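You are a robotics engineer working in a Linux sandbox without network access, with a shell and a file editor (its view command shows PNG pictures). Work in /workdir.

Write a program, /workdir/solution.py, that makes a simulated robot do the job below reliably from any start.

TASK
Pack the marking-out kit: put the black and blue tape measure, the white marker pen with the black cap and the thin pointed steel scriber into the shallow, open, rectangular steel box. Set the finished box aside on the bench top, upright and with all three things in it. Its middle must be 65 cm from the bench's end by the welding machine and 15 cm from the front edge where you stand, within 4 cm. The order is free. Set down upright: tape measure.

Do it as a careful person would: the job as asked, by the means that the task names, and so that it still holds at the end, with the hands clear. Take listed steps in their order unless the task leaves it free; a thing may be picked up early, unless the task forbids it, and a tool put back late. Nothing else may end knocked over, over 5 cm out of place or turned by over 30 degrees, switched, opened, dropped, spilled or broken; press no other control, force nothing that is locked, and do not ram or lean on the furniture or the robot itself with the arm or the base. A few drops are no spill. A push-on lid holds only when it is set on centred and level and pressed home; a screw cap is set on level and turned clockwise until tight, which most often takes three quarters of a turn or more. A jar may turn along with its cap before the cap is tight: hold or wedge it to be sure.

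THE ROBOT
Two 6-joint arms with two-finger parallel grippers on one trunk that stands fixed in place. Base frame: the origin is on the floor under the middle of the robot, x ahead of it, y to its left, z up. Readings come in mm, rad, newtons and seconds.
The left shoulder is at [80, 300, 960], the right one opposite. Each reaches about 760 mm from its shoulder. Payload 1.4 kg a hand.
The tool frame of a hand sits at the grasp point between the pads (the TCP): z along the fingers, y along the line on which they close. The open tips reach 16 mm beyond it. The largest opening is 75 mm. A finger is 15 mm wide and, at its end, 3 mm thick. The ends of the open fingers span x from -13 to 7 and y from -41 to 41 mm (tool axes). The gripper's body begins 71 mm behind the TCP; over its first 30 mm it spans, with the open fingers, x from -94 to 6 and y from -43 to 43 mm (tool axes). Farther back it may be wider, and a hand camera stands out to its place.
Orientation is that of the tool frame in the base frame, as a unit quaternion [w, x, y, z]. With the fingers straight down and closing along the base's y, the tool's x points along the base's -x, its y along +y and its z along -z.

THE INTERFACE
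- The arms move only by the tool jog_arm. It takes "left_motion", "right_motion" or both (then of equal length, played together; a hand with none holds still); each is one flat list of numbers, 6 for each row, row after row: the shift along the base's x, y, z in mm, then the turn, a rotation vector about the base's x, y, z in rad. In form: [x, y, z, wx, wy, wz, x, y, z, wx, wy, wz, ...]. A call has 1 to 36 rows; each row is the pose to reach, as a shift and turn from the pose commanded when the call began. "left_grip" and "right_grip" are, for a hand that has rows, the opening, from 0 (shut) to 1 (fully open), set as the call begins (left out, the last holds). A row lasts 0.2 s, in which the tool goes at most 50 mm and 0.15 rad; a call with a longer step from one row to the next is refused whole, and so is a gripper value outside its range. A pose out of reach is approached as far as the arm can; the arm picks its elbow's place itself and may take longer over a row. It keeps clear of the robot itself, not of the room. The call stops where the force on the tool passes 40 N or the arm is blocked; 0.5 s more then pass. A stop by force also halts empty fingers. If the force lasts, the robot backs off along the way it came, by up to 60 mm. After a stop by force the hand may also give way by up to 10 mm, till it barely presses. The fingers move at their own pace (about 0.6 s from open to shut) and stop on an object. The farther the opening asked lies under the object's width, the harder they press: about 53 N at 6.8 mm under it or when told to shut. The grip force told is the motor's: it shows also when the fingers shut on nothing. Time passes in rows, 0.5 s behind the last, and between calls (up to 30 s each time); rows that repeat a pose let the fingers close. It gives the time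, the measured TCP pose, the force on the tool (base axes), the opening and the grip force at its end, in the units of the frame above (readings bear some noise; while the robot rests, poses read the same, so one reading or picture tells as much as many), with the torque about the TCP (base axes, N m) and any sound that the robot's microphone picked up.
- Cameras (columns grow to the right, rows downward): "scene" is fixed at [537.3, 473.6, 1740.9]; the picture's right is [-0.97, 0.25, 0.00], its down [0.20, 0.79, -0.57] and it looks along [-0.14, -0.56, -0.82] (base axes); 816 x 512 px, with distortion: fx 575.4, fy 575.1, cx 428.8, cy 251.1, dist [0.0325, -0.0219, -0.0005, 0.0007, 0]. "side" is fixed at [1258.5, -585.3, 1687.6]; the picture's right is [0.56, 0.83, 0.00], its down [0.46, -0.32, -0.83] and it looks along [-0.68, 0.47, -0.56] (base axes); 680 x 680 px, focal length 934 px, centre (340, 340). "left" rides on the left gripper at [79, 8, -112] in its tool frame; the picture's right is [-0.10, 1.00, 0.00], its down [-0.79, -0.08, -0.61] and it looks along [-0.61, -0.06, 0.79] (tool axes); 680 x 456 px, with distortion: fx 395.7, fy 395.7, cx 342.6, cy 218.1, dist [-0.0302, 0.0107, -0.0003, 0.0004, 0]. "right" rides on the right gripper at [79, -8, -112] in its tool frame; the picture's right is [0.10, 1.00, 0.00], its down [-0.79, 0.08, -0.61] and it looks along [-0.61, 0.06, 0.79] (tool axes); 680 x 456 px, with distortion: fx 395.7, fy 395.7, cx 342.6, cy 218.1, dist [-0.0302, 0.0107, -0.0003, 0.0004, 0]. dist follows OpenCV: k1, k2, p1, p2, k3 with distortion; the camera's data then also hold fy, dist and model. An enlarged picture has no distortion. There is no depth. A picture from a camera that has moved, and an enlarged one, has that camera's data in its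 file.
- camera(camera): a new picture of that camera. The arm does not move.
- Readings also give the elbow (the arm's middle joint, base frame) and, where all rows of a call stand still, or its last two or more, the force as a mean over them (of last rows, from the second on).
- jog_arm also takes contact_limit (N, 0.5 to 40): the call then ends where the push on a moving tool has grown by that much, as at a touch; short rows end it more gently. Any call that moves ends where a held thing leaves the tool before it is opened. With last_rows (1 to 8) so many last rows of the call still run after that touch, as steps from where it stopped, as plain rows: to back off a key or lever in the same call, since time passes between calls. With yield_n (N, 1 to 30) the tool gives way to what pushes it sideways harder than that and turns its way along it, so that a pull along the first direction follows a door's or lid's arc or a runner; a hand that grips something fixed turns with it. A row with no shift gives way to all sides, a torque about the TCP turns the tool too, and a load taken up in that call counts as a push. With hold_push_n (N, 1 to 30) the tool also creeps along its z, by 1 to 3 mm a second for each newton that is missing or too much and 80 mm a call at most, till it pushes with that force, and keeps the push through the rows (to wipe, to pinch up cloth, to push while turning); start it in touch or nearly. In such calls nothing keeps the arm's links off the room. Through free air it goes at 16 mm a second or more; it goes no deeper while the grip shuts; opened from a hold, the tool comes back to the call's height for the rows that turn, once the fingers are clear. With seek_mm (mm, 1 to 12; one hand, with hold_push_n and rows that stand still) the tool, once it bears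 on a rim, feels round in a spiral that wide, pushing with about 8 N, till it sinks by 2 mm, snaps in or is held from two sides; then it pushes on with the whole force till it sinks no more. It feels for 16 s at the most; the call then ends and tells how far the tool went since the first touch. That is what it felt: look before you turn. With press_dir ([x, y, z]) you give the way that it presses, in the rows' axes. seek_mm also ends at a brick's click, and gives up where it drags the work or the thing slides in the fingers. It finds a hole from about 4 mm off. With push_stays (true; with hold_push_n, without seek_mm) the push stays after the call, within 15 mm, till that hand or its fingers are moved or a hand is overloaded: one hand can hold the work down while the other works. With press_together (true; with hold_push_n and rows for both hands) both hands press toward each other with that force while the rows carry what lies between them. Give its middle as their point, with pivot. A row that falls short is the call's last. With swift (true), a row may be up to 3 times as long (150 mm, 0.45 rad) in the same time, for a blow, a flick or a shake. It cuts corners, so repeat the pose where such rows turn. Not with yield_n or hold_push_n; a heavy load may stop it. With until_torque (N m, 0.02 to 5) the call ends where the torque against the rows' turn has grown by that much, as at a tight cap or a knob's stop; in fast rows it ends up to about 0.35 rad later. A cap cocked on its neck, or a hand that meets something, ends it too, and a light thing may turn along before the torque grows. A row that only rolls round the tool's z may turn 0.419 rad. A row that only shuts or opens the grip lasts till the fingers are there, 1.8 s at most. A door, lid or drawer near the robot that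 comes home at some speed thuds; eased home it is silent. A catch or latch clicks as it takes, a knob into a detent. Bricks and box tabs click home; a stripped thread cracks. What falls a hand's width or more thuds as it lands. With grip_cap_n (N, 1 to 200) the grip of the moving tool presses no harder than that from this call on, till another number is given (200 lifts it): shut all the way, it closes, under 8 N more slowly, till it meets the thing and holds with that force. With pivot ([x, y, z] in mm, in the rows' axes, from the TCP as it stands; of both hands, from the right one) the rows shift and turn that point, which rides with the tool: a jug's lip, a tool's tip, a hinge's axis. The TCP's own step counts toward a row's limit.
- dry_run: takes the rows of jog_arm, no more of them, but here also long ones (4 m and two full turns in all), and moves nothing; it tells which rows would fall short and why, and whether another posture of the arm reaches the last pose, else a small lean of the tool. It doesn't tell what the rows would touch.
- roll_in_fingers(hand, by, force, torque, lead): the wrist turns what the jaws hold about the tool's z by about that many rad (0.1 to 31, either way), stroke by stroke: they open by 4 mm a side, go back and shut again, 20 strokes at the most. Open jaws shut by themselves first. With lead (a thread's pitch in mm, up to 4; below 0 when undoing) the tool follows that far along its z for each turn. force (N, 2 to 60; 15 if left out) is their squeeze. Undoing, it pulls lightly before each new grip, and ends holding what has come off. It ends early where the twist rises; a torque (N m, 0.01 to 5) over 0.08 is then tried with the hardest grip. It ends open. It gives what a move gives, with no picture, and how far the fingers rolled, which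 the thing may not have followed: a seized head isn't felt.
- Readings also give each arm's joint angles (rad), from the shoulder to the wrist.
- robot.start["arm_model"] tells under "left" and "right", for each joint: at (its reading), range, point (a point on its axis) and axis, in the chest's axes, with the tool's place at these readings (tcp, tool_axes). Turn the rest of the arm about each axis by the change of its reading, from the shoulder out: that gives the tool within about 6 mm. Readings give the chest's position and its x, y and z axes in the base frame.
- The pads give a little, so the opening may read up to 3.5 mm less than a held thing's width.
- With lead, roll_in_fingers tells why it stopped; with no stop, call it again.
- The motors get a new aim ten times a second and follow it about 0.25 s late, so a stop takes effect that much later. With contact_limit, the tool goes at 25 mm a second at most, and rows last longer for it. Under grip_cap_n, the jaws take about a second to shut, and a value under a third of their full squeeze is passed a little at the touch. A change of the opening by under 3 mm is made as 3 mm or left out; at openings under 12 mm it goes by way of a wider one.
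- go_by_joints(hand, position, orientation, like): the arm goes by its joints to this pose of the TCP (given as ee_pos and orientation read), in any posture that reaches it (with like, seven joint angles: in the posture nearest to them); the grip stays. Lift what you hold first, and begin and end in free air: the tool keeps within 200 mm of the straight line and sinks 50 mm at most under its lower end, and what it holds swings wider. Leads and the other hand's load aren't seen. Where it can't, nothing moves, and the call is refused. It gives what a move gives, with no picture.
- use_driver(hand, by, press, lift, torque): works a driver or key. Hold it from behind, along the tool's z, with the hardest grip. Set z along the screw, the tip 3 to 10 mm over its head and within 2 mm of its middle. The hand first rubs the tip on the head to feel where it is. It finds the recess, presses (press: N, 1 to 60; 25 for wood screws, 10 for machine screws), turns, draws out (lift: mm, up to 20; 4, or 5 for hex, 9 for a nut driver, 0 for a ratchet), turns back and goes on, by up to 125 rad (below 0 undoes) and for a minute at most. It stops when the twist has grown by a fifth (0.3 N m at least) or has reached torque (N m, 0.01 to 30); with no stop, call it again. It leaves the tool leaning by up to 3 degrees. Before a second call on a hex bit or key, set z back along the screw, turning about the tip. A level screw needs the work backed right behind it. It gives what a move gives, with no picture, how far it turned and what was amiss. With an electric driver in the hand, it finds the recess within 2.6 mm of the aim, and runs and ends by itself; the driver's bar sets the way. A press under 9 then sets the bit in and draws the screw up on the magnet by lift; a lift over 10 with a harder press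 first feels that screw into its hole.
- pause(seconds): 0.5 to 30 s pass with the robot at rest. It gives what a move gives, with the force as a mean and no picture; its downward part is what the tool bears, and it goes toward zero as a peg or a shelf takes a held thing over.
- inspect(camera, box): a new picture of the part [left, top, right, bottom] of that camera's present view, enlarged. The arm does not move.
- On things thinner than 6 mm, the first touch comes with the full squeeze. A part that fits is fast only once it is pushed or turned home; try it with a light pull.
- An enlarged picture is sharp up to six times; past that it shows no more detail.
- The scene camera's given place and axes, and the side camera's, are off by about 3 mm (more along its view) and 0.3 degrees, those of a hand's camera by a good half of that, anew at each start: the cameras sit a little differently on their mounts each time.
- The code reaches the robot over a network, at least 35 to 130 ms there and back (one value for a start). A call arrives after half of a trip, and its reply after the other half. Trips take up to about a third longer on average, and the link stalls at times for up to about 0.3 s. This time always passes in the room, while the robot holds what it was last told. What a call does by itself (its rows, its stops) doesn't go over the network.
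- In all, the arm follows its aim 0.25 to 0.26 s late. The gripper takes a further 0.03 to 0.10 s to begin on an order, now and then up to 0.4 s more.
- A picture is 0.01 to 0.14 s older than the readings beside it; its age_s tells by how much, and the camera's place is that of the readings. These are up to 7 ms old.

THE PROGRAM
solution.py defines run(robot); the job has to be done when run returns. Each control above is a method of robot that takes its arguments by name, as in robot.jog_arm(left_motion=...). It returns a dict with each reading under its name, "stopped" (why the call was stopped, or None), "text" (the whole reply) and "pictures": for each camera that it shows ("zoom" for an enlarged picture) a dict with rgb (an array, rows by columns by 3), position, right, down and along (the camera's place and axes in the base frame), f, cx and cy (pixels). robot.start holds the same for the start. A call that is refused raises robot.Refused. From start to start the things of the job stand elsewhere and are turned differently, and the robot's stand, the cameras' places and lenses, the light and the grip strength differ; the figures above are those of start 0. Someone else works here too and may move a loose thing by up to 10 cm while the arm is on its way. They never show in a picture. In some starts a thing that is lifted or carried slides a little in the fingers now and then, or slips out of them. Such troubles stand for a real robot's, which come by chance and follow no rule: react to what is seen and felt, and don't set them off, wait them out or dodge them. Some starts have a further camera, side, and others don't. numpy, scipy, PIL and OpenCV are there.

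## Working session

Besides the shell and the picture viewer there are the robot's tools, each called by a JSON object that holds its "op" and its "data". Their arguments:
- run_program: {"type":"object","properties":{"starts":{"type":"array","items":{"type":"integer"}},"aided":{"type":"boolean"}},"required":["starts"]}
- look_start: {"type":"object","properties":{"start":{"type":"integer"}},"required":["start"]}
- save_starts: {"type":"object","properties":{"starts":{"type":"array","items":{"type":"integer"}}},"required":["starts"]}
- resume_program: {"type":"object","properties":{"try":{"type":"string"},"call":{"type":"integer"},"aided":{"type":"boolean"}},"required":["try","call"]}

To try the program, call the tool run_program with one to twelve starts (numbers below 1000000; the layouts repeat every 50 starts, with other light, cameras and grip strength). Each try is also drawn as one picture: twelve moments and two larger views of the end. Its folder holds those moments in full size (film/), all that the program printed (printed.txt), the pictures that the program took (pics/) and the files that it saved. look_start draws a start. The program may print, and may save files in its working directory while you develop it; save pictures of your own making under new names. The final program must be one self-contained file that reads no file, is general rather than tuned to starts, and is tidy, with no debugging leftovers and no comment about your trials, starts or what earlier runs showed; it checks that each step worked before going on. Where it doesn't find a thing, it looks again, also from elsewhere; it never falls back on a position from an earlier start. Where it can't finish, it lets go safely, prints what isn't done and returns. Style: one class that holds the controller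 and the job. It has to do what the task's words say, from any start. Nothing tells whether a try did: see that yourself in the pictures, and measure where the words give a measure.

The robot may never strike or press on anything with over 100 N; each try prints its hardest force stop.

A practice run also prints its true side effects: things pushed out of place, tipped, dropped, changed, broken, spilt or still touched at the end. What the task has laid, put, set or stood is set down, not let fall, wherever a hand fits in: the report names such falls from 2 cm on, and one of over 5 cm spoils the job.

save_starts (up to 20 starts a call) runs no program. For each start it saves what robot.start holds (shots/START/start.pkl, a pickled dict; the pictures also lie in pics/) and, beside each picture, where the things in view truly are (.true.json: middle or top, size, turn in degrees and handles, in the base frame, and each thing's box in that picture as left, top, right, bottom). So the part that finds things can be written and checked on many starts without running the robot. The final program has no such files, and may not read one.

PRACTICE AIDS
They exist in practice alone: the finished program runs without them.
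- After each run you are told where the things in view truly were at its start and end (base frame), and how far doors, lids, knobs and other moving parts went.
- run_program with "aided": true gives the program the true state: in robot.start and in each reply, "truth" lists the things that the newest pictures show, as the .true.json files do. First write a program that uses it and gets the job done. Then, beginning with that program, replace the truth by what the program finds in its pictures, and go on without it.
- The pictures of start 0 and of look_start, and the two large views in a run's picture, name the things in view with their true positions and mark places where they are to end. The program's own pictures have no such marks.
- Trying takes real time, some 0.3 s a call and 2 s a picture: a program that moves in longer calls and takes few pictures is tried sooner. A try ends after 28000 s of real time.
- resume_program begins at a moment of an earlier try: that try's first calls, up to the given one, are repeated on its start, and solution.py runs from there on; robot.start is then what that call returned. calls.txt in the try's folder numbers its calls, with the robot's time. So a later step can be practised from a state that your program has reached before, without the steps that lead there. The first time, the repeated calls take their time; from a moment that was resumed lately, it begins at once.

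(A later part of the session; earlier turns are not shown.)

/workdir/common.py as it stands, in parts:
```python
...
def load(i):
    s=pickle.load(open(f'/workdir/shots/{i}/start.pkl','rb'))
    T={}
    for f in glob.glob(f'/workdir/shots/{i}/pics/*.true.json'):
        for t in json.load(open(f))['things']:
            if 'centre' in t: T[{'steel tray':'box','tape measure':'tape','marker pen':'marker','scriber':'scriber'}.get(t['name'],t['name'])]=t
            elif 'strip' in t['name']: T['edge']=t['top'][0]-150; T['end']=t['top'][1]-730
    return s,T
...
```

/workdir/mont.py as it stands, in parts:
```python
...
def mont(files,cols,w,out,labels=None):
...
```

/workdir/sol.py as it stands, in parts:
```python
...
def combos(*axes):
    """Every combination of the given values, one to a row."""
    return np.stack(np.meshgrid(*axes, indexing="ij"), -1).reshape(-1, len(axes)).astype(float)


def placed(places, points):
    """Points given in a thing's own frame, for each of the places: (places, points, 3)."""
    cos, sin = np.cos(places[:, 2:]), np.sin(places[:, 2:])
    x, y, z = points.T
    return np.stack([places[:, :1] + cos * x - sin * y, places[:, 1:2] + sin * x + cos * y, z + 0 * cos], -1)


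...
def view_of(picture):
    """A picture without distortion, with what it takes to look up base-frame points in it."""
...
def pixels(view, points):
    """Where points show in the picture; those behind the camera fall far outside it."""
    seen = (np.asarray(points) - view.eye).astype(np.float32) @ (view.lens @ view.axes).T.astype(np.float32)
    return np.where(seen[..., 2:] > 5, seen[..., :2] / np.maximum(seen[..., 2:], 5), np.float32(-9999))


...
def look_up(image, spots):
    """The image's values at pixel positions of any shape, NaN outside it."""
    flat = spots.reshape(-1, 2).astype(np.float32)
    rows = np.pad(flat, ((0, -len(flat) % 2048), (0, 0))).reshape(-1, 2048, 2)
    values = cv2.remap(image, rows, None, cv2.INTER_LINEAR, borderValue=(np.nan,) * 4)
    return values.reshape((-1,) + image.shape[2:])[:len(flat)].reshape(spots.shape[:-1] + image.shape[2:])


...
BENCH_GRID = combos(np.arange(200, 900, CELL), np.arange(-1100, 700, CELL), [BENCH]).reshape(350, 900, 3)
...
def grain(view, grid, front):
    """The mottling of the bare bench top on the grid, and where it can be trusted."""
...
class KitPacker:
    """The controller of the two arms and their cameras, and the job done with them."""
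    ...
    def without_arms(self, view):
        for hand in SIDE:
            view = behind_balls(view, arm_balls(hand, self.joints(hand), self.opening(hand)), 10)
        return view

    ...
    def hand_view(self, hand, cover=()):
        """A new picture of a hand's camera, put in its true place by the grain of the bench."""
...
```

```bash
cd /workdir && cat src/2_vision.py src/3_bench.py
```

```text
# ---------------------------------------------------------------- views

def view_of(picture):
    """A picture without distortion, with what it takes to look up base-frame points in it."""
    lens = np.array([[picture["f"], 0, picture["cx"] - 0.5],
                     [0, picture.get("fy", picture["f"]), picture["cy"] - 0.5], [0, 0, 1]])
    rgb = np.ascontiguousarray(picture["rgb"]).astype(np.float32)
    if picture.get("dist") is not None:
        maps = cv2.initUndistortRectifyMap(lens, np.asarray(picture["dist"], float), None, lens, rgb.shape[1::-1], cv2.CV_32FC1)
        rgb = cv2.remap(rgb, *maps, cv2.INTER_LINEAR, borderMode=cv2.BORDER_REPLICATE)
    colour = np.log(rgb + 8)
    return SimpleNamespace(
        eye=np.array(picture["position"], float), axes=np.array([picture[k] for k in ("right", "down", "along")], float),
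        lens=lens, colour=colour, light=np.log(rgb.mean(2) + 8), blue=colour[..., 2] - colour[..., :2].mean(2),
        hidden=np.zeros(rgb.shape[:2], np.uint8))


def altered(view, **fields):
    return SimpleNamespace(**{**vars(view), **fields})


def pixels(view, points):
    """Where points show in the picture; those behind the camera fall far outside it."""
    seen = (np.asarray(points) - view.eye).astype(np.float32) @ (view.lens @ view.axes).T.astype(np.float32)
    return np.where(seen[..., 2:] > 5, seen[..., :2] / np.maximum(seen[..., 2:], 5), np.float32(-9999))


def behind_balls(view, balls, margin):
    """The view with what these balls cover marked as hidden."""
    hidden = view.hidden.copy()
    depth = (balls[:, :3] - view.eye) @ view.axes[2]
    for spot, radius, away in zip(pixels(view, balls[:, :3]), balls[:, 3] + margin, depth):
        if away > radius + 10 and np.abs(spot).max() < 5000:
            cv2.circle(hidden, (int(spot[0]), int(spot[1])), int(view.lens[0, 0] * radius / away) + 1, 1, -1)
    return altered(view, hidden=hidden)


def behind_blocks(view, blocks, margin):
    """The view with what these blocks (x, y, yaw, half length, half width, top) cover marked as hidden."""
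    hidden = view.hidden.copy()
    for block in blocks:
        long, wide = block[3] + margin, block[4] + margin
        outline = combos(np.linspace(-long, long, 13), np.linspace(-wide, wide, 5), (BENCH, block[5] + margin / 2))
        spots = pixels(view, placed(np.array([block[:3]]), outline)[0])
        spots = spots[np.abs(spots).max(1) < 5000]
        if len(spots) > 2:
            cv2.fillConvexPoly(hidden, cv2.convexHull(spots.astype(np.int32)), 1)
    return altered(view, hidden=hidden)


def layer(view, image, blur, near):
    """An image of the view, blurred by so many mm at the given point, NaN where it is hidden."""
    sigma = max(0.5, blur * view.lens[0, 0] / length(near - view.eye))
    image = cv2.GaussianBlur(image, (0, 0), sigma)
    image[view.hidden > 0] = np.nan
    return image


def look_up(image, spots):
    """The image's values at pixel positions of any shape, NaN outside it."""
    flat = spots.reshape(-1, 2).astype(np.float32)
    rows = np.pad(flat, ((0, -len(flat) % 2048), (0, 0))).reshape(-1, 2048, 2)
    values = cv2.remap(image, rows, None, cv2.INTER_LINEAR, borderValue=(np.nan,) * 4)
    return values.reshape((-1,) + image.shape[2:])[:len(flat)].reshape(spots.shape[:-1] + image.shape[2:])


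def mean_seen(values, axis=-1, least=1):
    """The mean of the values that aren't hidden; with fewer than least, the rest count as zero."""
    seen = np.isfinite(values)
    return np.where(seen, values, 0).sum(axis) / np.maximum(seen.sum(axis), least)


def likeness(values, pattern):
    """Correlation of each row with the pattern, lowered where its contrast is weak or it is mostly hidden."""
    pattern = np.where(np.isfinite(values), pattern.astype(np.float32), np.nan)
    values, pattern = values - mean_seen(values)[:, None], pattern - mean_seen(pattern)[:, None]
    both, spread = mean_seen(values * pattern), mean_seen(pattern ** 2) + 1e-6
    share = np.minimum(1, np.isfinite(values).mean(1) / 0.5)
    return both / np.sqrt(spread * mean_seen(values ** 2) + 1e-9) * np.clip(both / spread / 0.5, 0, 1) * share


# ---------------------------------------------------------------- how well a thing fits at a place

def rod_spots(view, middles, axes, radius, stations, offsets):
    """Pixels on and beside rods: (rods, stations along the axis, offsets across it, 2)."""
    across = unit(np.cross(axes, middles - view.eye))
    facing = np.cross(axes, across)
    ring = offsets[:, None] * across[:, None] + np.sqrt(np.maximum(radius ** 2 - offsets ** 2, 0))[:, None] * facing[:, None]
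    spine = middles[:, None] + stations[:, None] * axes[:, None]
    return pixels(view, spine.astype(np.float32)[:, :, None] + ring.astype(np.float32)[:, None])


def marker_fit(view, light, middles, axes):
    """A black plug, a white barrel and a black cap, with something else on both sides."""
    stations = np.array([-64.0, -54, -42, -26, -10, 4, 15, 25, 35, 48, 61])
    offsets = np.array([-13.0, -6, -3, 3, 6, 13])
    shade = np.where((stations < -59) | (stations > 20), -1.2, 0.5)
    pattern = shade[:, None] * (np.abs(offsets) < 9)
    values = look_up(light, rod_spots(view, middles, axes, 9.0, stations, offsets))
    both = np.isfinite(values[:, :, 1:5]).mean(2)
    both = np.minimum(both[:, 1:7].sum(1), both[:, 7:].sum(1))
    return likeness(values.reshape(len(values), -1), pattern.ravel()) * np.minimum(1, both)


def scriber_fit(view, light, middles, axes):
    """The same narrow profile, light or dark, all along the handle and not beyond, and a point at its end."""
    handle = np.array([-71.0, -60, -47, -34, -20, -6, 8, 22, 36])
    stations = np.r_[-100.0, -83, handle, 47, 56, 65, 90]
    offsets = np.array([-10.0, -6.5, -3.3, 0, 3.3, 6.5, 10])
    values = look_up(light, rod_spots(view, middles, axes, 4.5, stations, offsets))
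    ridges = np.clip(values[..., 1:-1] - (values[..., :-2] + values[..., 2:]) / 2, -0.3, 0.3) * np.float32([0.5, 1, 1, 1, 0.5])
    profile = mean_seen(ridges[:, 2:11], 1)
    strength = (ridges * unit(profile + 1e-6)[:, None]).sum(-1)
    usual = mean_seen(strength[:, 2:11], least=5)
    uneven = mean_seen(np.abs(strength[:, 2:11] - usual[:, None]))
    beyond = np.maximum(mean_seen(strength[:, [0, 1]]), mean_seen(strength[:, [14]])).clip(0)
    point = np.abs(mean_seen(ridges[:, 11:14], 1)[:, 1:4]).max(1)
    lopsided = np.abs(mean_seen(values[:, 2:11, 0] - values[:, 2:11, -1]))
    score = usual - uneven - beyond + 0.4 * np.minimum(point, usual) - 0.25 * np.maximum(lopsided - 0.2, 0)
    return score / (np.abs(score) + 0.1)


def box_fit(view, light, places):
    """Edges along the four sides of the rim and of the floor."""
    long, wide = SIZE["box"][0] / 2 - 1, SIZE["box"][1] / 2 - 1
    steps = np.linspace(-1, 1, 6)
    sides = [[(t * (long - 14), s * (wide + d)) for t in steps for d in (-3, 0, 3)] for s in (1, -1)]
    sides += [[(s * (long + d), t * (wide - 14)) for t in steps for d in (-3, 0, 3)] for s in (1, -1)]
    flat = np.reshape(sides, (-1, 2))
    probes = np.vstack([np.c_[flat, np.full(len(flat), z)] for z in (BENCH + SIZE["box"][2], BENCH + 1.5)])
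    values = look_up(light, pixels(view, placed(places, probes))).reshape(-1, 2, 4, 6, 3)
    inner, outer = (np.clip(values[..., 1] - values[..., k], -0.3, 0.3) for k in (0, 2))
    rim = np.abs(mean_seen(inner[:, 0], least=3)) + np.abs(mean_seen(outer[:, 0], least=3))
    rim += 0.5 * np.minimum(mean_seen(inner[:, 0], least=3), mean_seen(outer[:, 0], least=3)).clip(0)
    floor = np.abs(mean_seen(inner[:, 1] - outer[:, 1], least=3))
    return 0.7 * (rim / (rim + 0.15)).mean(1) / 0.8 + 0.3 * (floor / (floor + 0.15)).mean(1)


def tape_fit(view, light, blue, middles, frames):
    """A dark D-shaped case with a blue disc on each side; the frames' y is the discs' axis."""
    arc = np.radians(np.arange(0, 181, 20))
    shape = np.vstack([np.c_[34.5 * np.cos(arc), 33 * np.sin(arc)], [(-34.5, -32), (34.5, -32)]])
    corners = np.array([(x, y, z) for x, z in shape for y in (-13.5, 13.5)])
    corners = pixels(view, middles[:, None] + corners @ frames.transpose(0, 2, 1))
    ways = np.linspace(0, 2 * np.pi, 24, endpoint=False)
    outline = np.take_along_axis(corners, (corners @ level(ways)[:, :2].T).argmax(1)[..., None], 1)
    pieces = np.roll(outline, -1, 1) - outline
    along = outline[:, :, None] + np.array([0.17, 0.5, 0.83])[:, None] * pieces[:, :, None]
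    step = (2.5 * view.lens[0, 0] / length(middles - view.eye))[:, None, None, None] * level(ways + np.pi / 24)[:, None, :2]
    jumps = np.clip((look_up(light, along + step) - look_up(light, along - step)) / 0.5, -1, 1)
    weights = length(pieces)[..., None] * np.isfinite(jumps)
    edges = np.nansum(jumps * weights, (1, 2)) / np.maximum(weights.sum((1, 2)), 1.8 * length(pieces).sum(1) + 1e-6)

    ring = np.radians(np.arange(0, 360, 30))
    disc = np.c_[22 * np.cos(ring), np.full(12, 15.0), 22 * np.sin(ring)]
    case = np.vstack([np.c_[31 * np.cos(ring), np.full(12, 13.5), 31 * np.sin(ring)],
                      np.c_[34 * np.cos(arc), np.full(10, 8.0), 33 * np.sin(arc)]])
    toward = (unit(view.eye - middles) * frames[..., 1]).sum(-1)
    probes = np.vstack([disc, case]) * np.stack([1 + 0 * toward, np.sign(toward), 1 + 0 * toward], -1)[:, None]
    values = look_up(blue, pixels(view, middles[:, None] + probes @ frames.transpose(0, 2, 1)))
    discs = np.clip((mean_seen(values[:, :12], least=4) - mean_seen(values[:, 12:])) / 0.4, -1, 1)
    sure = 0.4 * np.minimum(1, np.abs(toward) / 0.3)
    return (1 - sure) * edges + sure * discs


def tape_frames(yaws, lying):
    return turn(yaws[:, None] * UP) @ turn([np.pi / 2 if lying else 0.0, 0, 0])


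def fitter(view, name, floor, blur, near):
    """The function that scores places of the named thing, resting at the floor's height, in this view."""
    light = layer(view, view.light, blur, near)

    def middles(places, height):
        return np.c_[places[:, :2], np.full(len(places), floor + height)]

    if name == "box":
        return lambda places: box_fit(view, light, places)
    if name in ("tape", "fallen tape"):
        blue, lying = layer(view, view.blue, blur, near), name == "fallen tape"
        return lambda places: tape_fit(view, light, blue, middles(places, 15.5 if lying else 33.0), tape_frames(places[:, 2], lying))
    fit = marker_fit if name == "marker" else scriber_fit
    return lambda places: fit(view, light, middles(places, SIZE[name][2] / 2), level(places[:, 2]))


# Search steps along and across a thing and in its yaw, and the blur that goes with them.
STEPS = {"box": (6.0, 6.0, 0.07, 1.6), "tape": (5.0, 5.0, 0.17, 1.2), "fallen tape": (5.0, 5.0, 0.3, 1.2),
         "marker": (10.0, 6.0, 0.12, 1.6), "scriber": (16.0, 3.5, 0.06, 1.0)}


def search(view, name, floor, middle, radius, allowed, yaws=None):
    """The best-fitting places within the radius of the middle, as (score, place), the best first."""
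    along, across, swing, blur = STEPS[name]
    near = np.array([middle[0], middle[1], floor])
    if yaws is None:
        yaws = np.arange(0, np.pi if name in ("box", "tape") else 2 * np.pi, swing)
    lattice = combos(np.arange(-radius // along, radius // along + 1) * along,
                     np.arange(-radius // across, radius // across + 1) * across, [0.0])
    lattice = lattice[length(lattice) <= radius]
    coarse, found = fitter(view, name, floor, blur, near), []
    for yaw in yaws:
        places = placed(np.array([[middle[0], middle[1], yaw]]), lattice)[0] + [0, 0, yaw]
        places = places[allowed(places)]
        if len(places):
            found.append(np.c_[places, coarse(places)])
    if not found:
        return []
    found = np.vstack(found)
    fine, results = fitter(view, name, floor, blur / 2, near), []
    for _ in range(6):
        place = found[found[:, 3].argmax(), :3]
        alike = (length(found[:, :2] - place[:2]) < 3 * along) & (np.abs(wrap(found[:, 2] - place[2])) < 3 * swing)
        found[alike, 3] = -9
        for scale in (0.6, 0.4, 0.2, 0.1):
            nudges = combos(*[np.arange(-2, 3)] * 3) * [along, across, swing] * scale
            places = placed(place[None], nudges)[0] + [0, 0, place[2]]
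            scores = fine(places)
            place = places[scores.argmax()]
        results.append((float(scores.max()), place))
    return sorted(results, key=lambda result: -result[0])


# ---------------------------------------------------------------- the bench top

CELL = 2.0
BENCH_GRID = combos(np.arange(200, 900, CELL), np.arange(-1100, 700, CELL), [BENCH]).reshape(350, 900, 3)


def strongest_edges(view, patch):
    """For each row of a patch of the bench's plane, the colour step across it, by its median along the row."""
    colour = look_up(layer(view, view.colour, 1.0, patch.mean((0, 1))), pixels(view, patch))
    steps = np.ma.masked_invalid(colour[3:] - colour[:-3])
    steps = np.ma.concatenate([steps.mean(2, keepdims=True), 2 * (steps - steps.mean(2, keepdims=True))], 2)
    size = np.ma.median(np.ma.sqrt((steps ** 2).sum(2)), 1).filled(0)
    return np.pad(size * (steps[..., 0].count(1) * CELL >= 60), (1, 2))


def grain(view, grid, front):
    """The mottling of the bare bench top on the grid, and where it can be trusted."""
    light = look_up(layer(view, view.light, 0.8, grid.mean((0, 1))), pixels(view, grid))
    steep = (view.eye[2] - BENCH) / length(grid - view.eye) > 0.25
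    seen = (np.isfinite(light) & steep & (grid[..., 0] > front + 8)).astype(np.float32)
    light = np.nan_to_num(light)

    def smooth(sigma):
        return cv2.GaussianBlur(light * seen, (0, 0), sigma) / (cv2.GaussianBlur(seen, (0, 0), sigma) + 1e-4)

    outlines = (np.abs(smooth(1) - smooth(3)) * seen > 0.07).astype(np.uint8)
    seen = seen * (1 - cv2.dilate(outlines, np.ones((7, 7), np.uint8)))
    return np.clip(smooth(1) - smooth(4), -0.04, 0.04) * seen, seen


def grain_matches(view, chart, front, reach):
    """Bench points as the view places them, and where the same patches lie on the chart."""
    half, shift = 16, int(reach / CELL)
    i, j = ((view.eye[:2] - BENCH_GRID[0, 0, :2]) / CELL).astype(int)
    window = np.s_[max(i - 220, 0):max(i + 260, 64), max(j - 260, 0):max(j + 260, 64)]
    grid, known, charted = BENCH_GRID[window], np.pad(chart[0][window], shift), chart[1][window]
    marks, seen = grain(view, grid, front - reach)
    found = []
    for i in range(half, grid.shape[0] - half, 12):
        for j in range(half, grid.shape[1] - half, 12):
            patch = np.s_[i - half:i + half, j - half:j + half]
            if seen[patch].mean() < 0.55 or charted[patch].mean() < 0.3:
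                continue
            around = known[i - half:i + half + 2 * shift, j - half:j + half + 2 * shift]
            fits = cv2.matchTemplate(around, marks[patch], cv2.TM_CCORR_NORMED)
            _, best, _, (x, y) = cv2.minMaxLoc(fits)
            if best > 0.35 and 0 < x < 2 * shift and 0 < y < 2 * shift:
                peak = [k - shift + (a - b) / (2 * (a + b - 2 * best) - 1e-9)
                        for k, a, b in ((y, fits[y - 1, x], fits[y + 1, x]), (x, fits[y, x - 1], fits[y, x + 1]))]
                found.append((grid[i, j], grid[i, j] + CELL * np.r_[peak, 0]))
    return np.reshape(found, (-1, 2, 3)).transpose(1, 0, 2)


def agreeing(eye, seen, known):
    """The largest set of matches that one small turn of the camera explains."""
    rays, wanted = unit(seen - eye), unit(known - eye)
    best = np.zeros(len(rays), bool)
    for pair in np.random.default_rng(0).integers(len(rays), size=(200, 2)):
        if length(rays[pair[0]] - rays[pair[1]]) > 0.15:
            swing = Rotation.align_vectors(wanted[pair], rays[pair])[0]
            fits = length(swing.apply(rays) - wanted) < 0.018
            if swing.magnitude() < 0.2 and fits.sum() > best.sum():
                best = fits
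    return best
```

```bash
cd /workdir && cat src/5_control.py src/dev_collect.py build.sh common.py mont.py tv.py tv2.py
```

```text
class KitPacker:
    """The controller of the two arms and their cameras, and the job done with them."""

    def __init__(self, robot):
        self.robot = robot
        self.readings = dict(robot.start)
        self.scene = view_of(robot.start["pictures"]["scene"])
        self.offsets = {hand: np.zeros(6) for hand in SIDE}
        self.doubt = {hand: np.eye(6) * 0.035 ** 2 for hand in SIDE}
        self.front = None
        self.chart = None
        self.places = {}
        self.packed = set()

    # ------------------------------------------------------------ moving

    def read_pose(self, hand):
        w, x, y, z = self.readings[hand + "_orientation"]
        return np.array(self.readings[hand + "_ee_pos"], float), Rotation.from_quat([x, y, z, w]).as_matrix()

    def joints(self, hand):
        """The arm's true joint angles, as far as the bench's grain has shown the readings to be off."""
        return joints_for(hand, *self.read_pose(hand)) + self.offsets[hand]

    def pose(self, hand):
        return pose_for(hand, self.joints(hand))

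    def opening(self, hand):
        return self.readings[hand + "_opening"]

    def jog(self, hand, rows, opening=None, **options):
        """Plays the rows. Returns whether they ran to their end."""
        if opening is not None:
            options[hand + "_grip"] = float(np.clip(opening / WIDEST, 0, 1))
        reply = self.robot.jog_arm(**{hand + "_motion": np.ravel(rows).tolist()}, **options)
        self.readings.update(reply)
        return not reply["stopped"]

    def follow(self, hand, route, speed=40.0, **options):
        """Moves through these joint angles at no more than speed mm a row, easing in and out."""
        corners = np.vstack([self.joints(hand), route]) - self.offsets[hand]
        path = np.vstack([np.linspace(a, b, 60) for a, b in zip(corners, corners[1:])])
        points, frames = pose_for(hand, path)
        swings = Rotation.from_matrix(frames[1:] @ frames[:-1].transpose(0, 2, 1)).magnitude()
        effort = np.r_[0, np.cumsum(np.maximum(length(np.diff(points, axis=0)) / speed, swings / 0.13) + 1e-9)]
        count = int(effort[-1]) + 4
        pace = np.minimum(1, np.minimum(np.arange(count) + 1, np.arange(count, 0, -1)) / 3)
        marks = np.r_[0, np.cumsum(pace)] / pace.sum() * effort[-1]
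        points, frames = pose_for(hand, np.stack([np.interp(marks, effort, angles) for angles in path.T], -1))
        for first in range(0, count, 36):
            rows = slice(first + 1, first + 37)
            turns = Rotation.from_matrix(frames[rows] @ frames[first].T).as_rotvec()
            if not self.jog(hand, np.c_[points[rows] - points[first], turns], **options):
                return False
        return True

    def grip(self, hand, opening, **options):
        return self.jog(hand, np.zeros((4, 6)), opening, **options)

    # ------------------------------------------------------------ looking

    def without_arms(self, view):
        for hand in SIDE:
            view = behind_balls(view, arm_balls(hand, self.joints(hand), self.opening(hand)), 10)
        return view

    def scene_view(self, near=None, radius=0.0):
        """A new picture of the scene camera, enlarged round a place if one is given."""
        if near is None:
            return self.without_arms(view_of(self.robot.camera(camera="scene")["pictures"]["scene"]))
        cube = combos((-radius, radius), (-radius, radius), (BENCH, BENCH + 50)) + [near[0], near[1], 0]
        spots, limit = pixels(self.scene, cube), self.scene.light.shape[::-1]
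        low, high = np.clip(spots.min(0), 0, limit), np.clip(spots.max(0), 0, limit)
        if (high - low).min() < 40:
            return None
        reply = self.robot.inspect(camera="scene", box=[int(v) for v in (*low, *high)])
        return self.without_arms(view_of(reply["pictures"]["zoom"]))

    def hand_view(self, hand, cover=()):
        """A new picture of a hand's camera, put in its true place by the grain of the bench."""
        view = view_of(self.robot.camera(camera=hand)["pictures"][hand])
        point, frame = self.read_pose(hand)
        read = joints_for(hand, point, frame)
        mount, axes = (view.eye - point) @ frame, view.axes @ frame
        balls = hand_balls(hand, self.opening(hand))[:-4]
        view = behind_balls(view, np.c_[point + balls[:, :3] @ frame.T, balls[:, 3]], 2.5)

        def shifted(offsets):
            point, frame = pose_for(hand, read + offsets)
            return altered(view, eye=point + frame @ mount, axes=axes @ frame.T)

        other = "left" if hand == "right" else "right"
        arm = arm_balls(other, self.joints(other), self.opening(other))
        view.hidden = behind_balls(shifted(self.offsets[hand]), arm, 15).hidden
        self.calibrate(hand, shifted, [*self.blocks(), *cover])
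        return shifted(self.offsets[hand])

    def calibrate(self, hand, shifted, cover):
        """Updates the arm's joint offsets so that its picture of the bench agrees with the chart."""
        before, doubt = self.offsets[hand], self.doubt[hand] + np.eye(6) * 0.006 ** 2
        firmness, offsets = np.linalg.cholesky(np.linalg.inv(doubt)).T, before
        for reach in (56 if np.trace(doubt) > 0.005 else 24, 14, 8):
            view = shifted(offsets)
            seen, known = grain_matches(behind_blocks(view, cover, 6), self.chart, self.front, reach)
            if len(seen) < 12:
                return False
            rays, good = (seen - view.eye) @ view.axes.T, agreeing(view.eye, seen, known)

            def misses(offsets):
                view = shifted(offsets)
                ways = rays @ view.axes
                return (view.eye + ways * (BENCH - view.eye[2]) / ways[:, 2:] - known)[:, :2]

            for limit in (5.0, 3.0):
                if good.sum() < 10:
                    return False
                weight = 1 / np.sqrt(max(1.5, good.sum() / 12))
                fit = least_squares(lambda x: np.r_[weight * misses(x)[good].ravel(), firmness @ (x - before)], offsets, x_scale=0.01)
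                offsets, good = fit.x, length(misses(fit.x)) < limit
        if good.mean() < 0.5:
            return False
        self.offsets[hand], self.doubt[hand] = offsets, np.linalg.inv(fit.jac.T @ fit.jac)
        return True

    def blocks(self, *but):
        return [(*place, SIZE[name][0] / 2, SIZE[name][1] / 2, BENCH + SIZE[name][2])
                for name, place in self.places.items() if name not in but]

    def lookout(self, hand, target):
        """Joint angles from which the hand's camera sees the target steeply, clear of its fingers."""
        options = combos(np.radians(np.arange(-180, 180, 10)), np.radians(np.arange(-30, 51, 5)),
                         np.radians(np.arange(-40, 41, 10)), (260, 310, 360, 430, 520, 640))
        frames = aimed(*options[:, :3].T)
        rays = frames @ unit(np.array([-0.4, 0.0, 0.92]))
        points = np.r_[target[:2], BENCH] - options[:, 3:] * rays - frames @ np.array([79.0, 0.0, -112.0])
        joints = joints_for(hand, points, frames)
        good = ((joints > JOINT_LOW + 0.08) & (joints < JOINT_HIGH - 0.08)).all(1) & (points[:, 2] > BENCH + 115)
        good &= (points[:, 0] > 230) & (np.abs(points[:, 1]) < 580) & (points[:, 1] * SIDE[hand] > -120)
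        cost = 3 * rays[:, 2] + np.abs(options[:, 3] - 330) / 300 + 0.25 * np.abs(joints[:, 4:]).sum(1)
        return joints[good][cost[good].argmin()]

    def parking(self, hand):
        """A folded posture in which the arm hides little of the bench from the scene camera."""
        spots = pixels(self.scene, combos(np.arange(340, 760, 20), np.arange(-480, 481, 20), [BENCH]))
        postures = [np.array([SIDE[hand] * yaw, -0.3, 1.7, 1.35, 0, 0]) for yaw in (0.6, 0.3, 0.9, 1.2, 0.0, -0.3, -0.6)]
        hidden = [np.nansum(look_up(behind_balls(self.scene, arm_balls(hand, posture, WIDEST), 10).hidden.astype(np.float32), spots))
                  for posture in postures]
        return postures[int(np.argmin(hidden))]

    def find_front(self, view):
        """The x of the bench's front edge: the long straight colour step with the bench's colour behind it."""
        sizes = strongest_edges(view, BENCH_GRID[:, 300:800])
        return sizes

import pickle
def run(robot):
    j=KitPacker(robot); D={}
    T={t['name']:t for t in robot.start['truth'] if 'centre' in t}
    strip=[t for t in robot.start['truth'] if 'strip' in t['name']][0]['top']
    j.front=strip[0]-140
    keep=[]
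    class Spy:
        def __getattr__(s,k):
            f=getattr(robot,k)
            def g(**a):
                r=f(**a)
                if r.get('pictures'): keep.append((k,a,list(r['pictures'].values())[0],{x:y for x,y in j.readings.items() if x.startswith(('left','right'))}))
                return r
            return g
    j.robot=Spy()
    for h in SIDE:
        q=j.joints(h); up=q-[0,max(0,1030-j.pose(h)[0][2])/260,0,0,0,0]
        p,R=j.pose(h)
        mid=[joints_for(h,p+[0,0,dz],R) for dz in (45,90) if p[2]+dz<1000]
        j.follow(h,mid+[j.parking(h)])
    v=j.scene_view()
    j.chart=grain(v,BENCH_GRID,j.front)
    for y in (-330,0,330): j.scene_view((j.front+170,y),200)
    for n in ['scriber','marker pen','tape measure']: j.scene_view(T[n]['centre'],110)
    log=[]
    for h,ts in [('left',[(j.front+150,200),T['scriber']['centre'],T['steel tray']['centre']]),('right',[(j.front+150,-250),(j.front+100,-700)])]:
        for t in ts:
            j.follow(h,[j.lookout(h,np.array(t,float))]); j.hand_view(h); log.append((h,np.degrees(j.offsets[h]).round(1)))
        j.follow(h,[j.parking(h)])
    pickle.dump((T,strip,keep,log),open('log.pkl','wb'))
#!/bin/bash
cd /workdir; cat src/[1-9]_*.py > sol.py
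import pickle,json,glob,numpy as np,os,cv2
from scipy.spatial.transform import Rotation as Rot
def load(i):
    s=pickle.load(open(f'/workdir/shots/{i}/start.pkl','rb'))
    T={}
    for f in glob.glob(f'/workdir/shots/{i}/pics/*.true.json'):
        for t in json.load(open(f))['things']:
            if 'centre' in t: T[{'steel tray':'box','tape measure':'tape','marker pen':'marker','scriber':'scriber'}.get(t['name'],t['name'])]=t
            elif 'strip' in t['name']: T['edge']=t['top'][0]-150; T['end']=t['top'][1]-730
    return s,T
def loadpic(path):
    p=json.load(open(path.replace('.png','.json')))
    for k in ['position','right','down','along','dist']:
        if k in p: p[k]=np.array(p[k],float)
    p['rgb']=cv2.imread(path)[:,:,::-1].copy()
    return p
def project(p,X):
    d=np.asarray(X,float)-p['position']
    z=d@p['along']; z=np.maximum(z,1e-3)
    x=(d@p['right'])/z; y=(d@p['down'])/z
    if 'dist' in p:
        k1,k2,p1,p2,_=p['dist']; r2=np.minimum(x*x+y*y,2.0); g=1+k1*r2+k2*r2*r2
        x,y=x*g+2*p1*x*y+p2*(r2+2*x*x), y*g+p1*(r2+2*y*y)+2*p2*x*y
    return np.stack([p['cx']+p['f']*x,p['cy']+p.get('fy',p['f'])*y],-1)
def top(p,x0,x1,y0,y1,z=900,step=2):
    X,Y=np.meshgrid(np.arange(x0,x1,step),np.arange(y0,y1,step),indexing='ij')
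    uv=project(p,np.stack([X,Y,np.full(X.shape,z)],-1)).astype(np.float32)
    return cv2.remap(p['rgb'],uv[...,0]-.5,uv[...,1]-.5,cv2.INTER_LINEAR)
import sys,cv2,numpy as np
def mont(files,cols,w,out,labels=None):
    ims=[]
    for k,f in enumerate(files):
        im=cv2.imread(f) if isinstance(f,str) else f
        h=int(round(im.shape[0]*w/im.shape[1]))
        im=cv2.resize(im,(w,h),interpolation=cv2.INTER_AREA if w<im.shape[1] else cv2.INTER_CUBIC)
        lab=labels[k] if labels else (f if isinstance(f,str) else '')
        cv2.putText(im,str(lab),(4,16),0,0.5,(0,255,255),1)
        ims.append(im)
    H=max(i.shape[0] for i in ims)
    ims=[np.pad(i,((0,H-i.shape[0]),(0,0),(0,0))) for i in ims]
    while len(ims)%cols: ims.append(np.zeros_like(ims[0]))
    cv2.imwrite(out,np.vstack([np.hstack(ims[i:i+cols]) for i in range(0,len(ims),cols)]))
if __name__=='__main__':
    mont(sys.argv[4:],int(sys.argv[2]),int(sys.argv[3]),sys.argv[1])
from common import load,np
import sol,sys,time
from sol import *
from multiprocessing import Pool
cv2.setNumThreads(1)
def read_pose(r,hand):
    q=r[hand+'_orientation']
    return np.array(r[hand+'_ee_pos'],float), Rotation.from_quat([q[1],q[2],q[3],q[0]]).as_matrix()
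def tp(t): return np.array([t['centre'][0],t['centre'][1],np.radians(t['yaw'])])
def block(n,t): return [*tp(t),SIZE[n][0]/2,SIZE[n][1]/2,900+SIZE[n][2]]
def one(a):
    i,cam,name=a
    s,T=load(i); v=view_of(s['pictures'][cam])
    for h in SIDE: v=behind_balls(v,arm_balls(h,joints_for(h,*read_pose(s,h)),75),8)
    if name in('marker','scriber'): v=behind_blocks(v,[block(n,T[n]) for n in (['box','tape']+(['marker'] if name=='scriber' else []))],3)
    e=T['edge']+10; t0=time.time()
    def allowed(p): return (p[:,0]>e)&(p[:,0]<e+350)
    r=search(v,name,900,(e+150,0),520,allowed)
    true=tp(T[name]); per=np.pi if name in('box','tape') else 2*np.pi
    vis=np.isfinite(look_up(layer(v,v.light,1,np.array([500,0,900.])),pixels(v,placed(true[None],combos(np.linspace(-.5,.5,9)*SIZE[name][0],np.array([-.5,.5])*SIZE[name][1],[900+SIZE[name][2]/2]))))).mean()
    d=r[0][1]-true; other=[x[0] for x in r if length(x[1][:2]-true[:2])>50]
    return i,cam,r[0][0],d[0],d[1],np.degrees(wrap(d[2],per)),max(other,default=0),vis,time.time()-t0
if __name__=='__main__':
    name=sys.argv[1]; N=int(sys.argv[2])
    with Pool(2) as p: R=p.map(one,[(i,c,name) for i in range(N) for c in ['scene']])
    good=[r for r in R if np.hypot(r[3],r[4])<16 and abs(r[5])<6]
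    print(name,len(good),'of',len(R),'score pct',np.percentile([r[2] for r in good],[0,10,50]).round(2),'err rms',np.sqrt(np.mean(np.array([r[3:6] for r in good])**2,0)).round(1),'other max',np.percentile([r[6] for r in R],[50,90,100]).round(2),'time',np.mean([r[8] for r in R]).round(1))
    for r in R:
        if r not in good: print('  ',r[0],r[1],np.round(r[2:8],2).tolist())
from tv import *
from mont import mont
def crop(a):
    i,cam,name=a
    s,T=load(i); v=view_of(s['pictures'][cam])
    for h in SIDE: v=behind_balls(v,arm_balls(h,joints_for(h,*read_pose(s,h)),75),8)
    if name in('marker','scriber'): v=behind_blocks(v,[block(n,T[n]) for n in (['box','tape']+(['marker'] if name=='scriber' else []))],3)
    e=T['edge']+10
    r=search(v,name,900,(e+150,0),520,lambda p:(p[:,0]>e)&(p[:,0]<e+350))
    im=np.clip(np.exp(v.colour)*1.2,0,255).astype(np.uint8)[:,:,::-1].copy(); im[v.hidden>0]=im[v.hidden>0]//2+np.uint8([60,0,0])
    for k,(sc,p) in enumerate(r[::-1]):
        u=pixels(v,placed(p[None],np.array([[-75,0,905],[75,0,905.]])))[0].astype(int)
        col=(0,0,255) if k==5 else (0,255,0)
        cv2.circle(im,tuple(u[0].tolist()),3,col,1); cv2.circle(im,tuple(u[1].tolist()),6,col,1); cv2.putText(im,'%.2f'%sc,(u[1]+5).tolist(),0,.5,col,1)
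    return im
if __name__=='__main__':
    A=[(int(a.split(':')[0]),'scene',a.split(':')[1]) for a in sys.argv[1:]]
    with Pool(2) as p: mont(p.map(crop,A),3,600,'v/a.png',sys.argv[1:])
```

```bash
cd /workdir && cat > i1.py <<'E'
import pickle,numpy as np,cv2
from mont import mont
ims=[];labs=[]
for s in (2,14,25,42,57,63):
    T,strip,keep,log=pickle.load(open(f'runs/009_start{s}/log.pkl','rb'))
    print(s,strip,[(h,o.tolist()) for h,o in log])
    for k in (0,-2,-1):
        ims.append(keep[k][2]['rgb'][:,:,::-1].copy()); labs.append(f'{s}:{k}')
mont(ims,3,520,'v/a.png',labs)
E
python3 i1.py
```

```text
2 [600.0, -120.0, 900.0] [('left', [0.2, 2.2, -1.0, 0.5, 1.0, -0.6]), ('left', [0.1, 2.0, -0.6, 0.6, -0.3, -0.6]), ('left', [1.2, 1.4, 0.2, 0.2, -0.6, 0.6]), ('right', [0.7, 0.7, -0.4, 0.0, -1.8, 2.9]), ('right', [0.7, 0.7, -0.4, 0.0, -1.8, 2.9])]
14 [500.0, -170.0, 900.0] [('left', [-0.5, 1.0, -0.8, 0.8, 0.2, -2.3]), ('left', [-0.5, 1.0, -0.8, 0.8, 0.2, -2.3]), ('left', [0.2, -0.3, 1.3, 0.2, -0.1, -0.3]), ('right', [-0.9, 0.6, 0.8, 1.2, -0.2, -1.9]), ('right', [0.3, 1.3, 0.8, 1.6, 0.7, -1.2])]
25 [650.0, -70.0, 900.0] [('left', [1.4, -1.9, 1.1, -1.5, -3.3, -4.5]), ('left', [0.4, -3.4, 4.0, -2.7, -3.2, -5.2]), ('left', [0.4, -5.1, 6.9, -5.2, -2.4, -5.0]), ('right', [-1.0, -1.2, 0.8, -0.6, 1.1, -2.6]), ('right', [-1.0, -1.2, 0.8, -0.6, 1.1, -2.6])]
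42 [500.0, -120.0, 900.0] [('left', [-0.9, 2.3, -3.3, 1.4, 1.5, 1.4]), ('left', [-0.6, 1.1, -2.0, 0.8, 0.2, 1.8]), ('left', [0.8, 1.3, -1.2, 0.4, -0.2, 3.1]), ('right', [-0.3, 2.0, -3.4, 2.5, 0.1, 1.5]), ('right', [-0.0, 1.8, -2.8, 2.4, 0.3, 1.5])]
57 [600.0, -20.0, 900.0] [('left', [0.4, 0.7, -1.2, 1.0, 1.3, -1.2]), ('left', [0.3, 0.9, -1.2, 1.0, 1.3, -1.0]), ('left', [0.3, 0.7, -0.6, 0.6, 1.3, -1.1]), ('right', [0.3, -2.2, 1.7, -2.3, 0.4, 4.0]), ('right', [-0.1, -2.4, 3.1, -3.3, 0.1, 4.0])]
63 [500.0, -20.0, 900.0] [('left', [0.3, 3.3, -4.6, 3.3, 0.8, -4.5]), ('left', [-0.7, 3.2, -4.4, 3.2, 0.8, -5.4]), ('left', [0.3, 3.3, -4.2, 3.2, 2.2, -4.1]), ('right', [-1.7, -1.2, 1.5, -2.2, 2.9, -1.3]), ('right', [-1.7, -1.2, 1.5, -2.2, 2.9, -1.3])]
```

View /workdir/v/a.png

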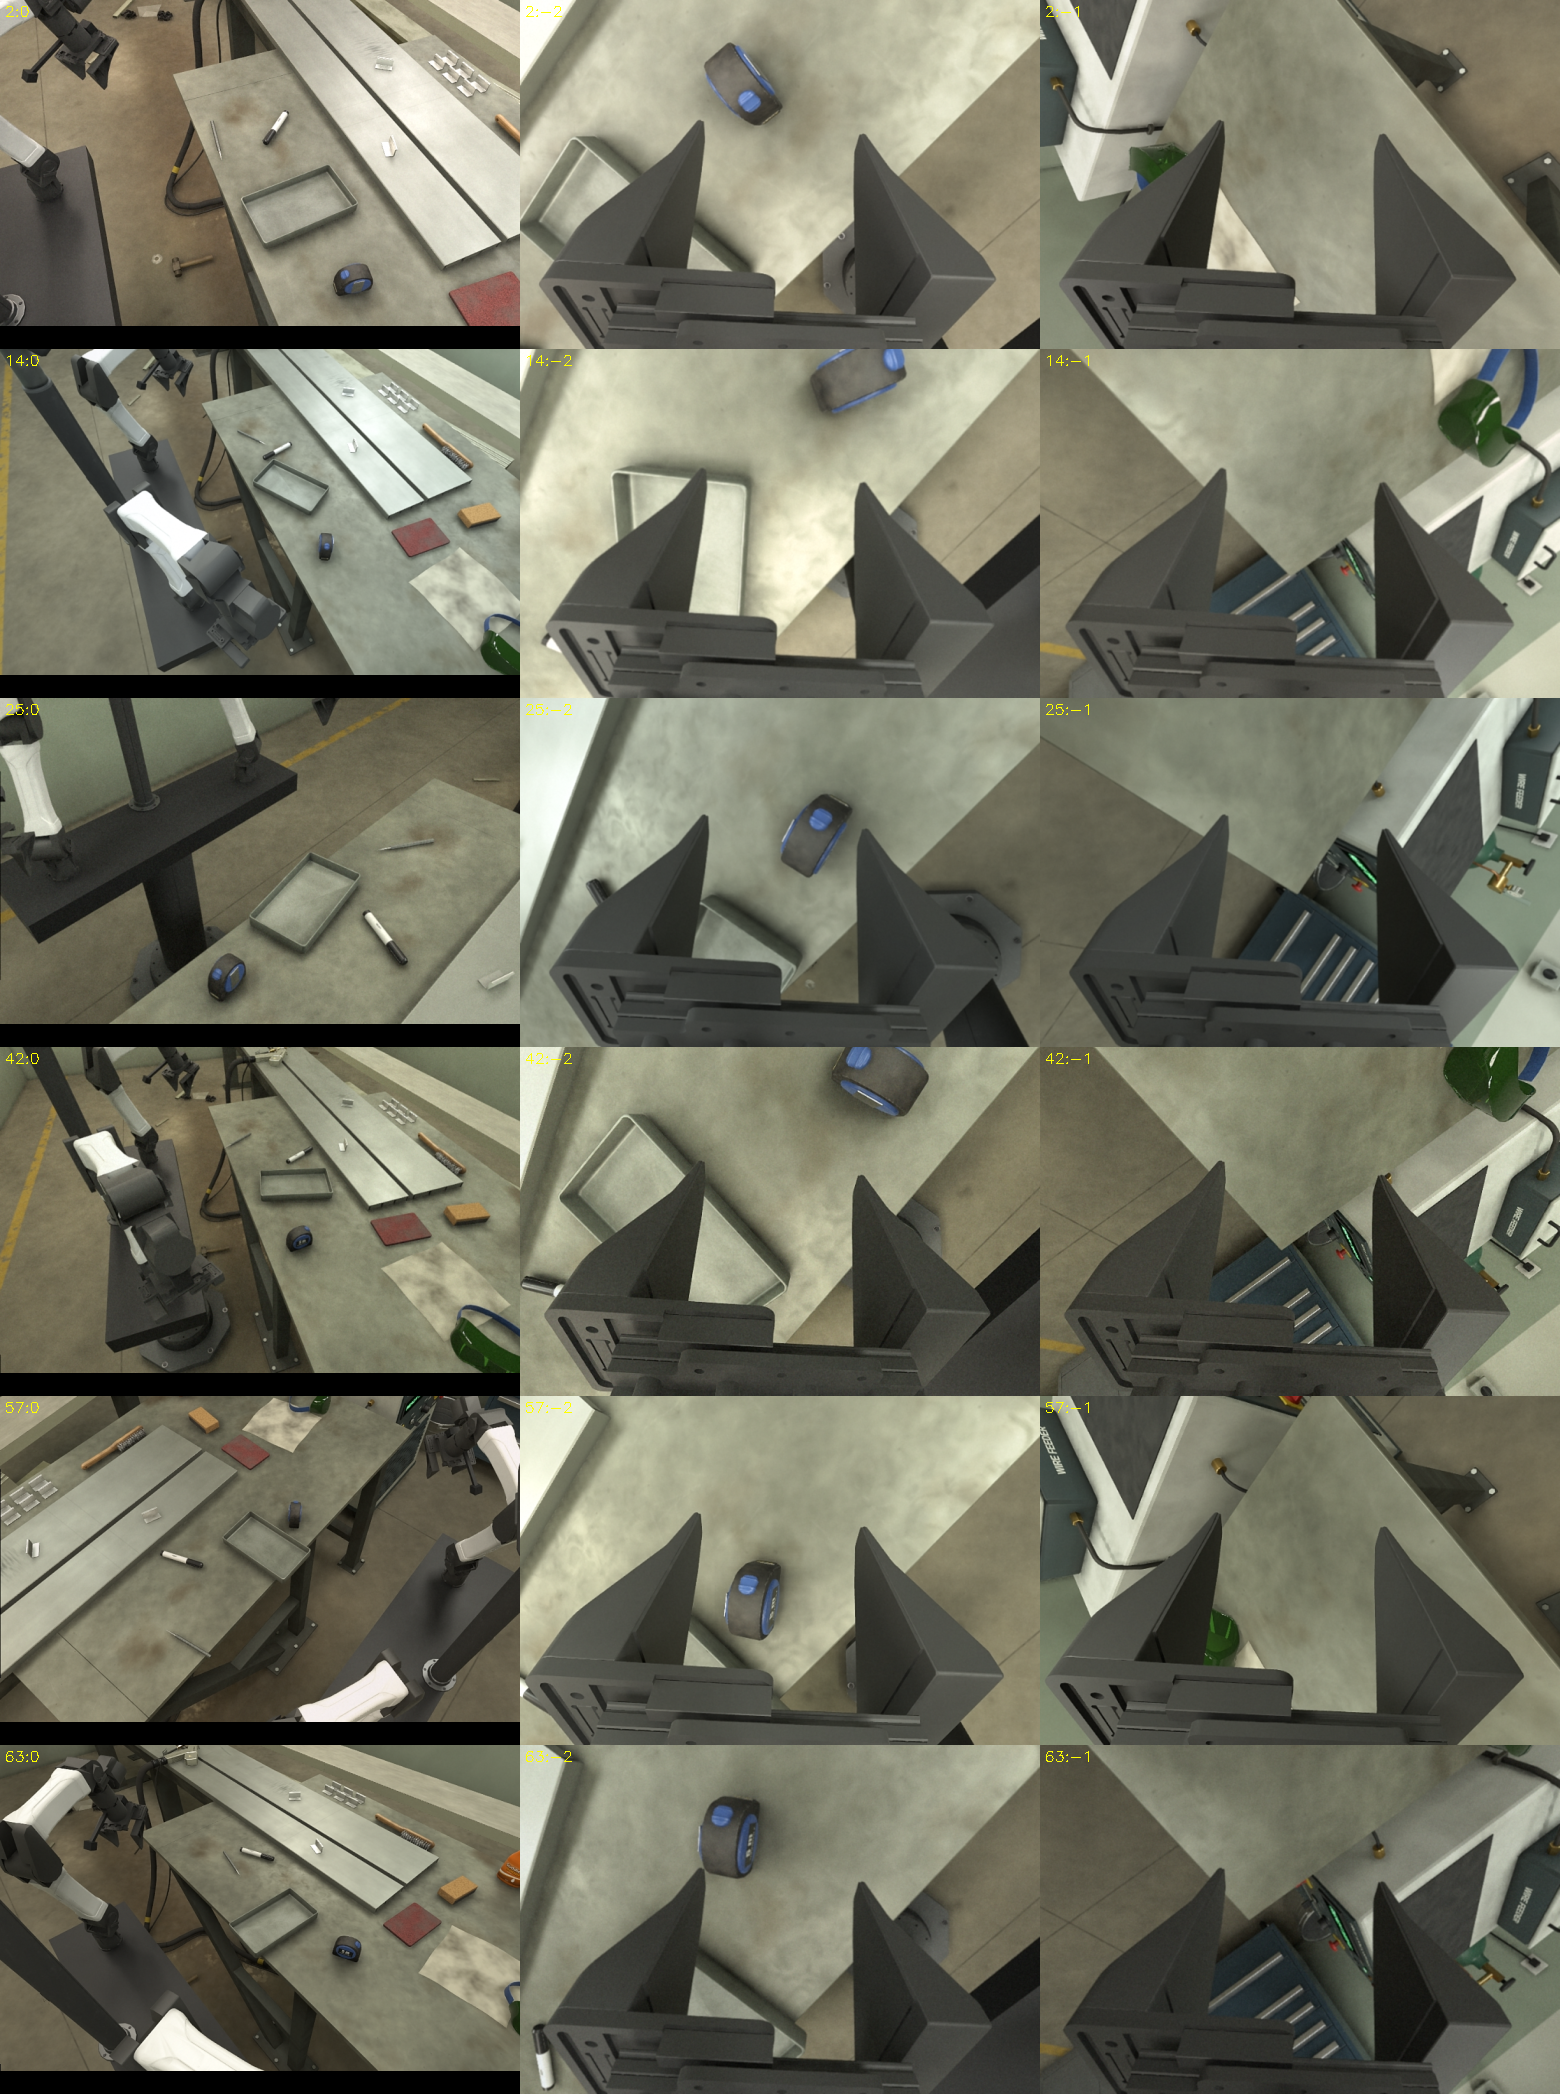

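```bash
cd /workdir && cat > replay.py <<'E'
import pickle,numpy as np,cv2
from sol import *
NAMES={'steel tray':'box','tape measure':'tape','marker pen':'marker','scriber':'scriber'}
def tp(t): return np.array([t['centre'][0],t['centre'][1],np.radians(t['yaw'])])
class Fake:
    def __init__(s,start): s.start=start
    def camera(s,camera): return {'pictures':{camera:s.pic}}
def views(folder):
    T,strip,keep,log=pickle.load(open(f'{folder}/log.pkl','rb'))
    f=Fake({**keep[0][3],'pictures':{'scene':keep[0][2]}}); j=KitPacker(f); j.front=strip[0]-140
    out=[]
    for call,a,pic,rd in keep:
        j.readings.update(rd); f.pic=pic
        if a['camera']=='scene':
            v=j.without_arms(view_of(pic))
            if j.chart is None: j.chart=grain(v,BENCH_GRID,j.front)
        else: v=j.hand_view(a['camera'])
        out.append((a['camera'] if call=='camera' else 'zoom',v))
    return {NAMES[k]:tp(t) for k,t in T.items() if k in NAMES},(strip[0]-140,strip[1]-730),out
def rgb(v): return np.clip(np.exp(v.colour)-8,0,255).astype(np.uint8)[:,:,::-1].copy()
def ortho(v,place,L,W,z,step=0.5):
    g=combos(np.arange(-W,W,step),np.arange(-L,L,step),[z])[:,[1,0,2]]
    c=look_up(v.colour,pixels(v,placed(place[None],g)[0])).reshape(int(2*W/step),int(2*L/step),3)
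    return np.clip(np.nan_to_num(np.exp(c)-8),0,255).astype(np.uint8)[:,:,::-1].copy()
E
cat > i2.py <<'E'
from replay import *
from mont import mont
ims=[];labs=[];A={}
for s in (2,14,25,42,57,63):
    T,fe,V=A[s]=views(f'runs/009_start{s}')
    for k in (0,4,7,8):
        ims.append(ortho(V[k][1],T['scriber'],100,25,904.5)); labs.append(f'{s}:{k}')
mont(ims,4,400,'v/a.png',labs)
E
time python3 i2.py
```

```text
real	0m7.342s
user	0m7.190s
sys	0m0.372s
```

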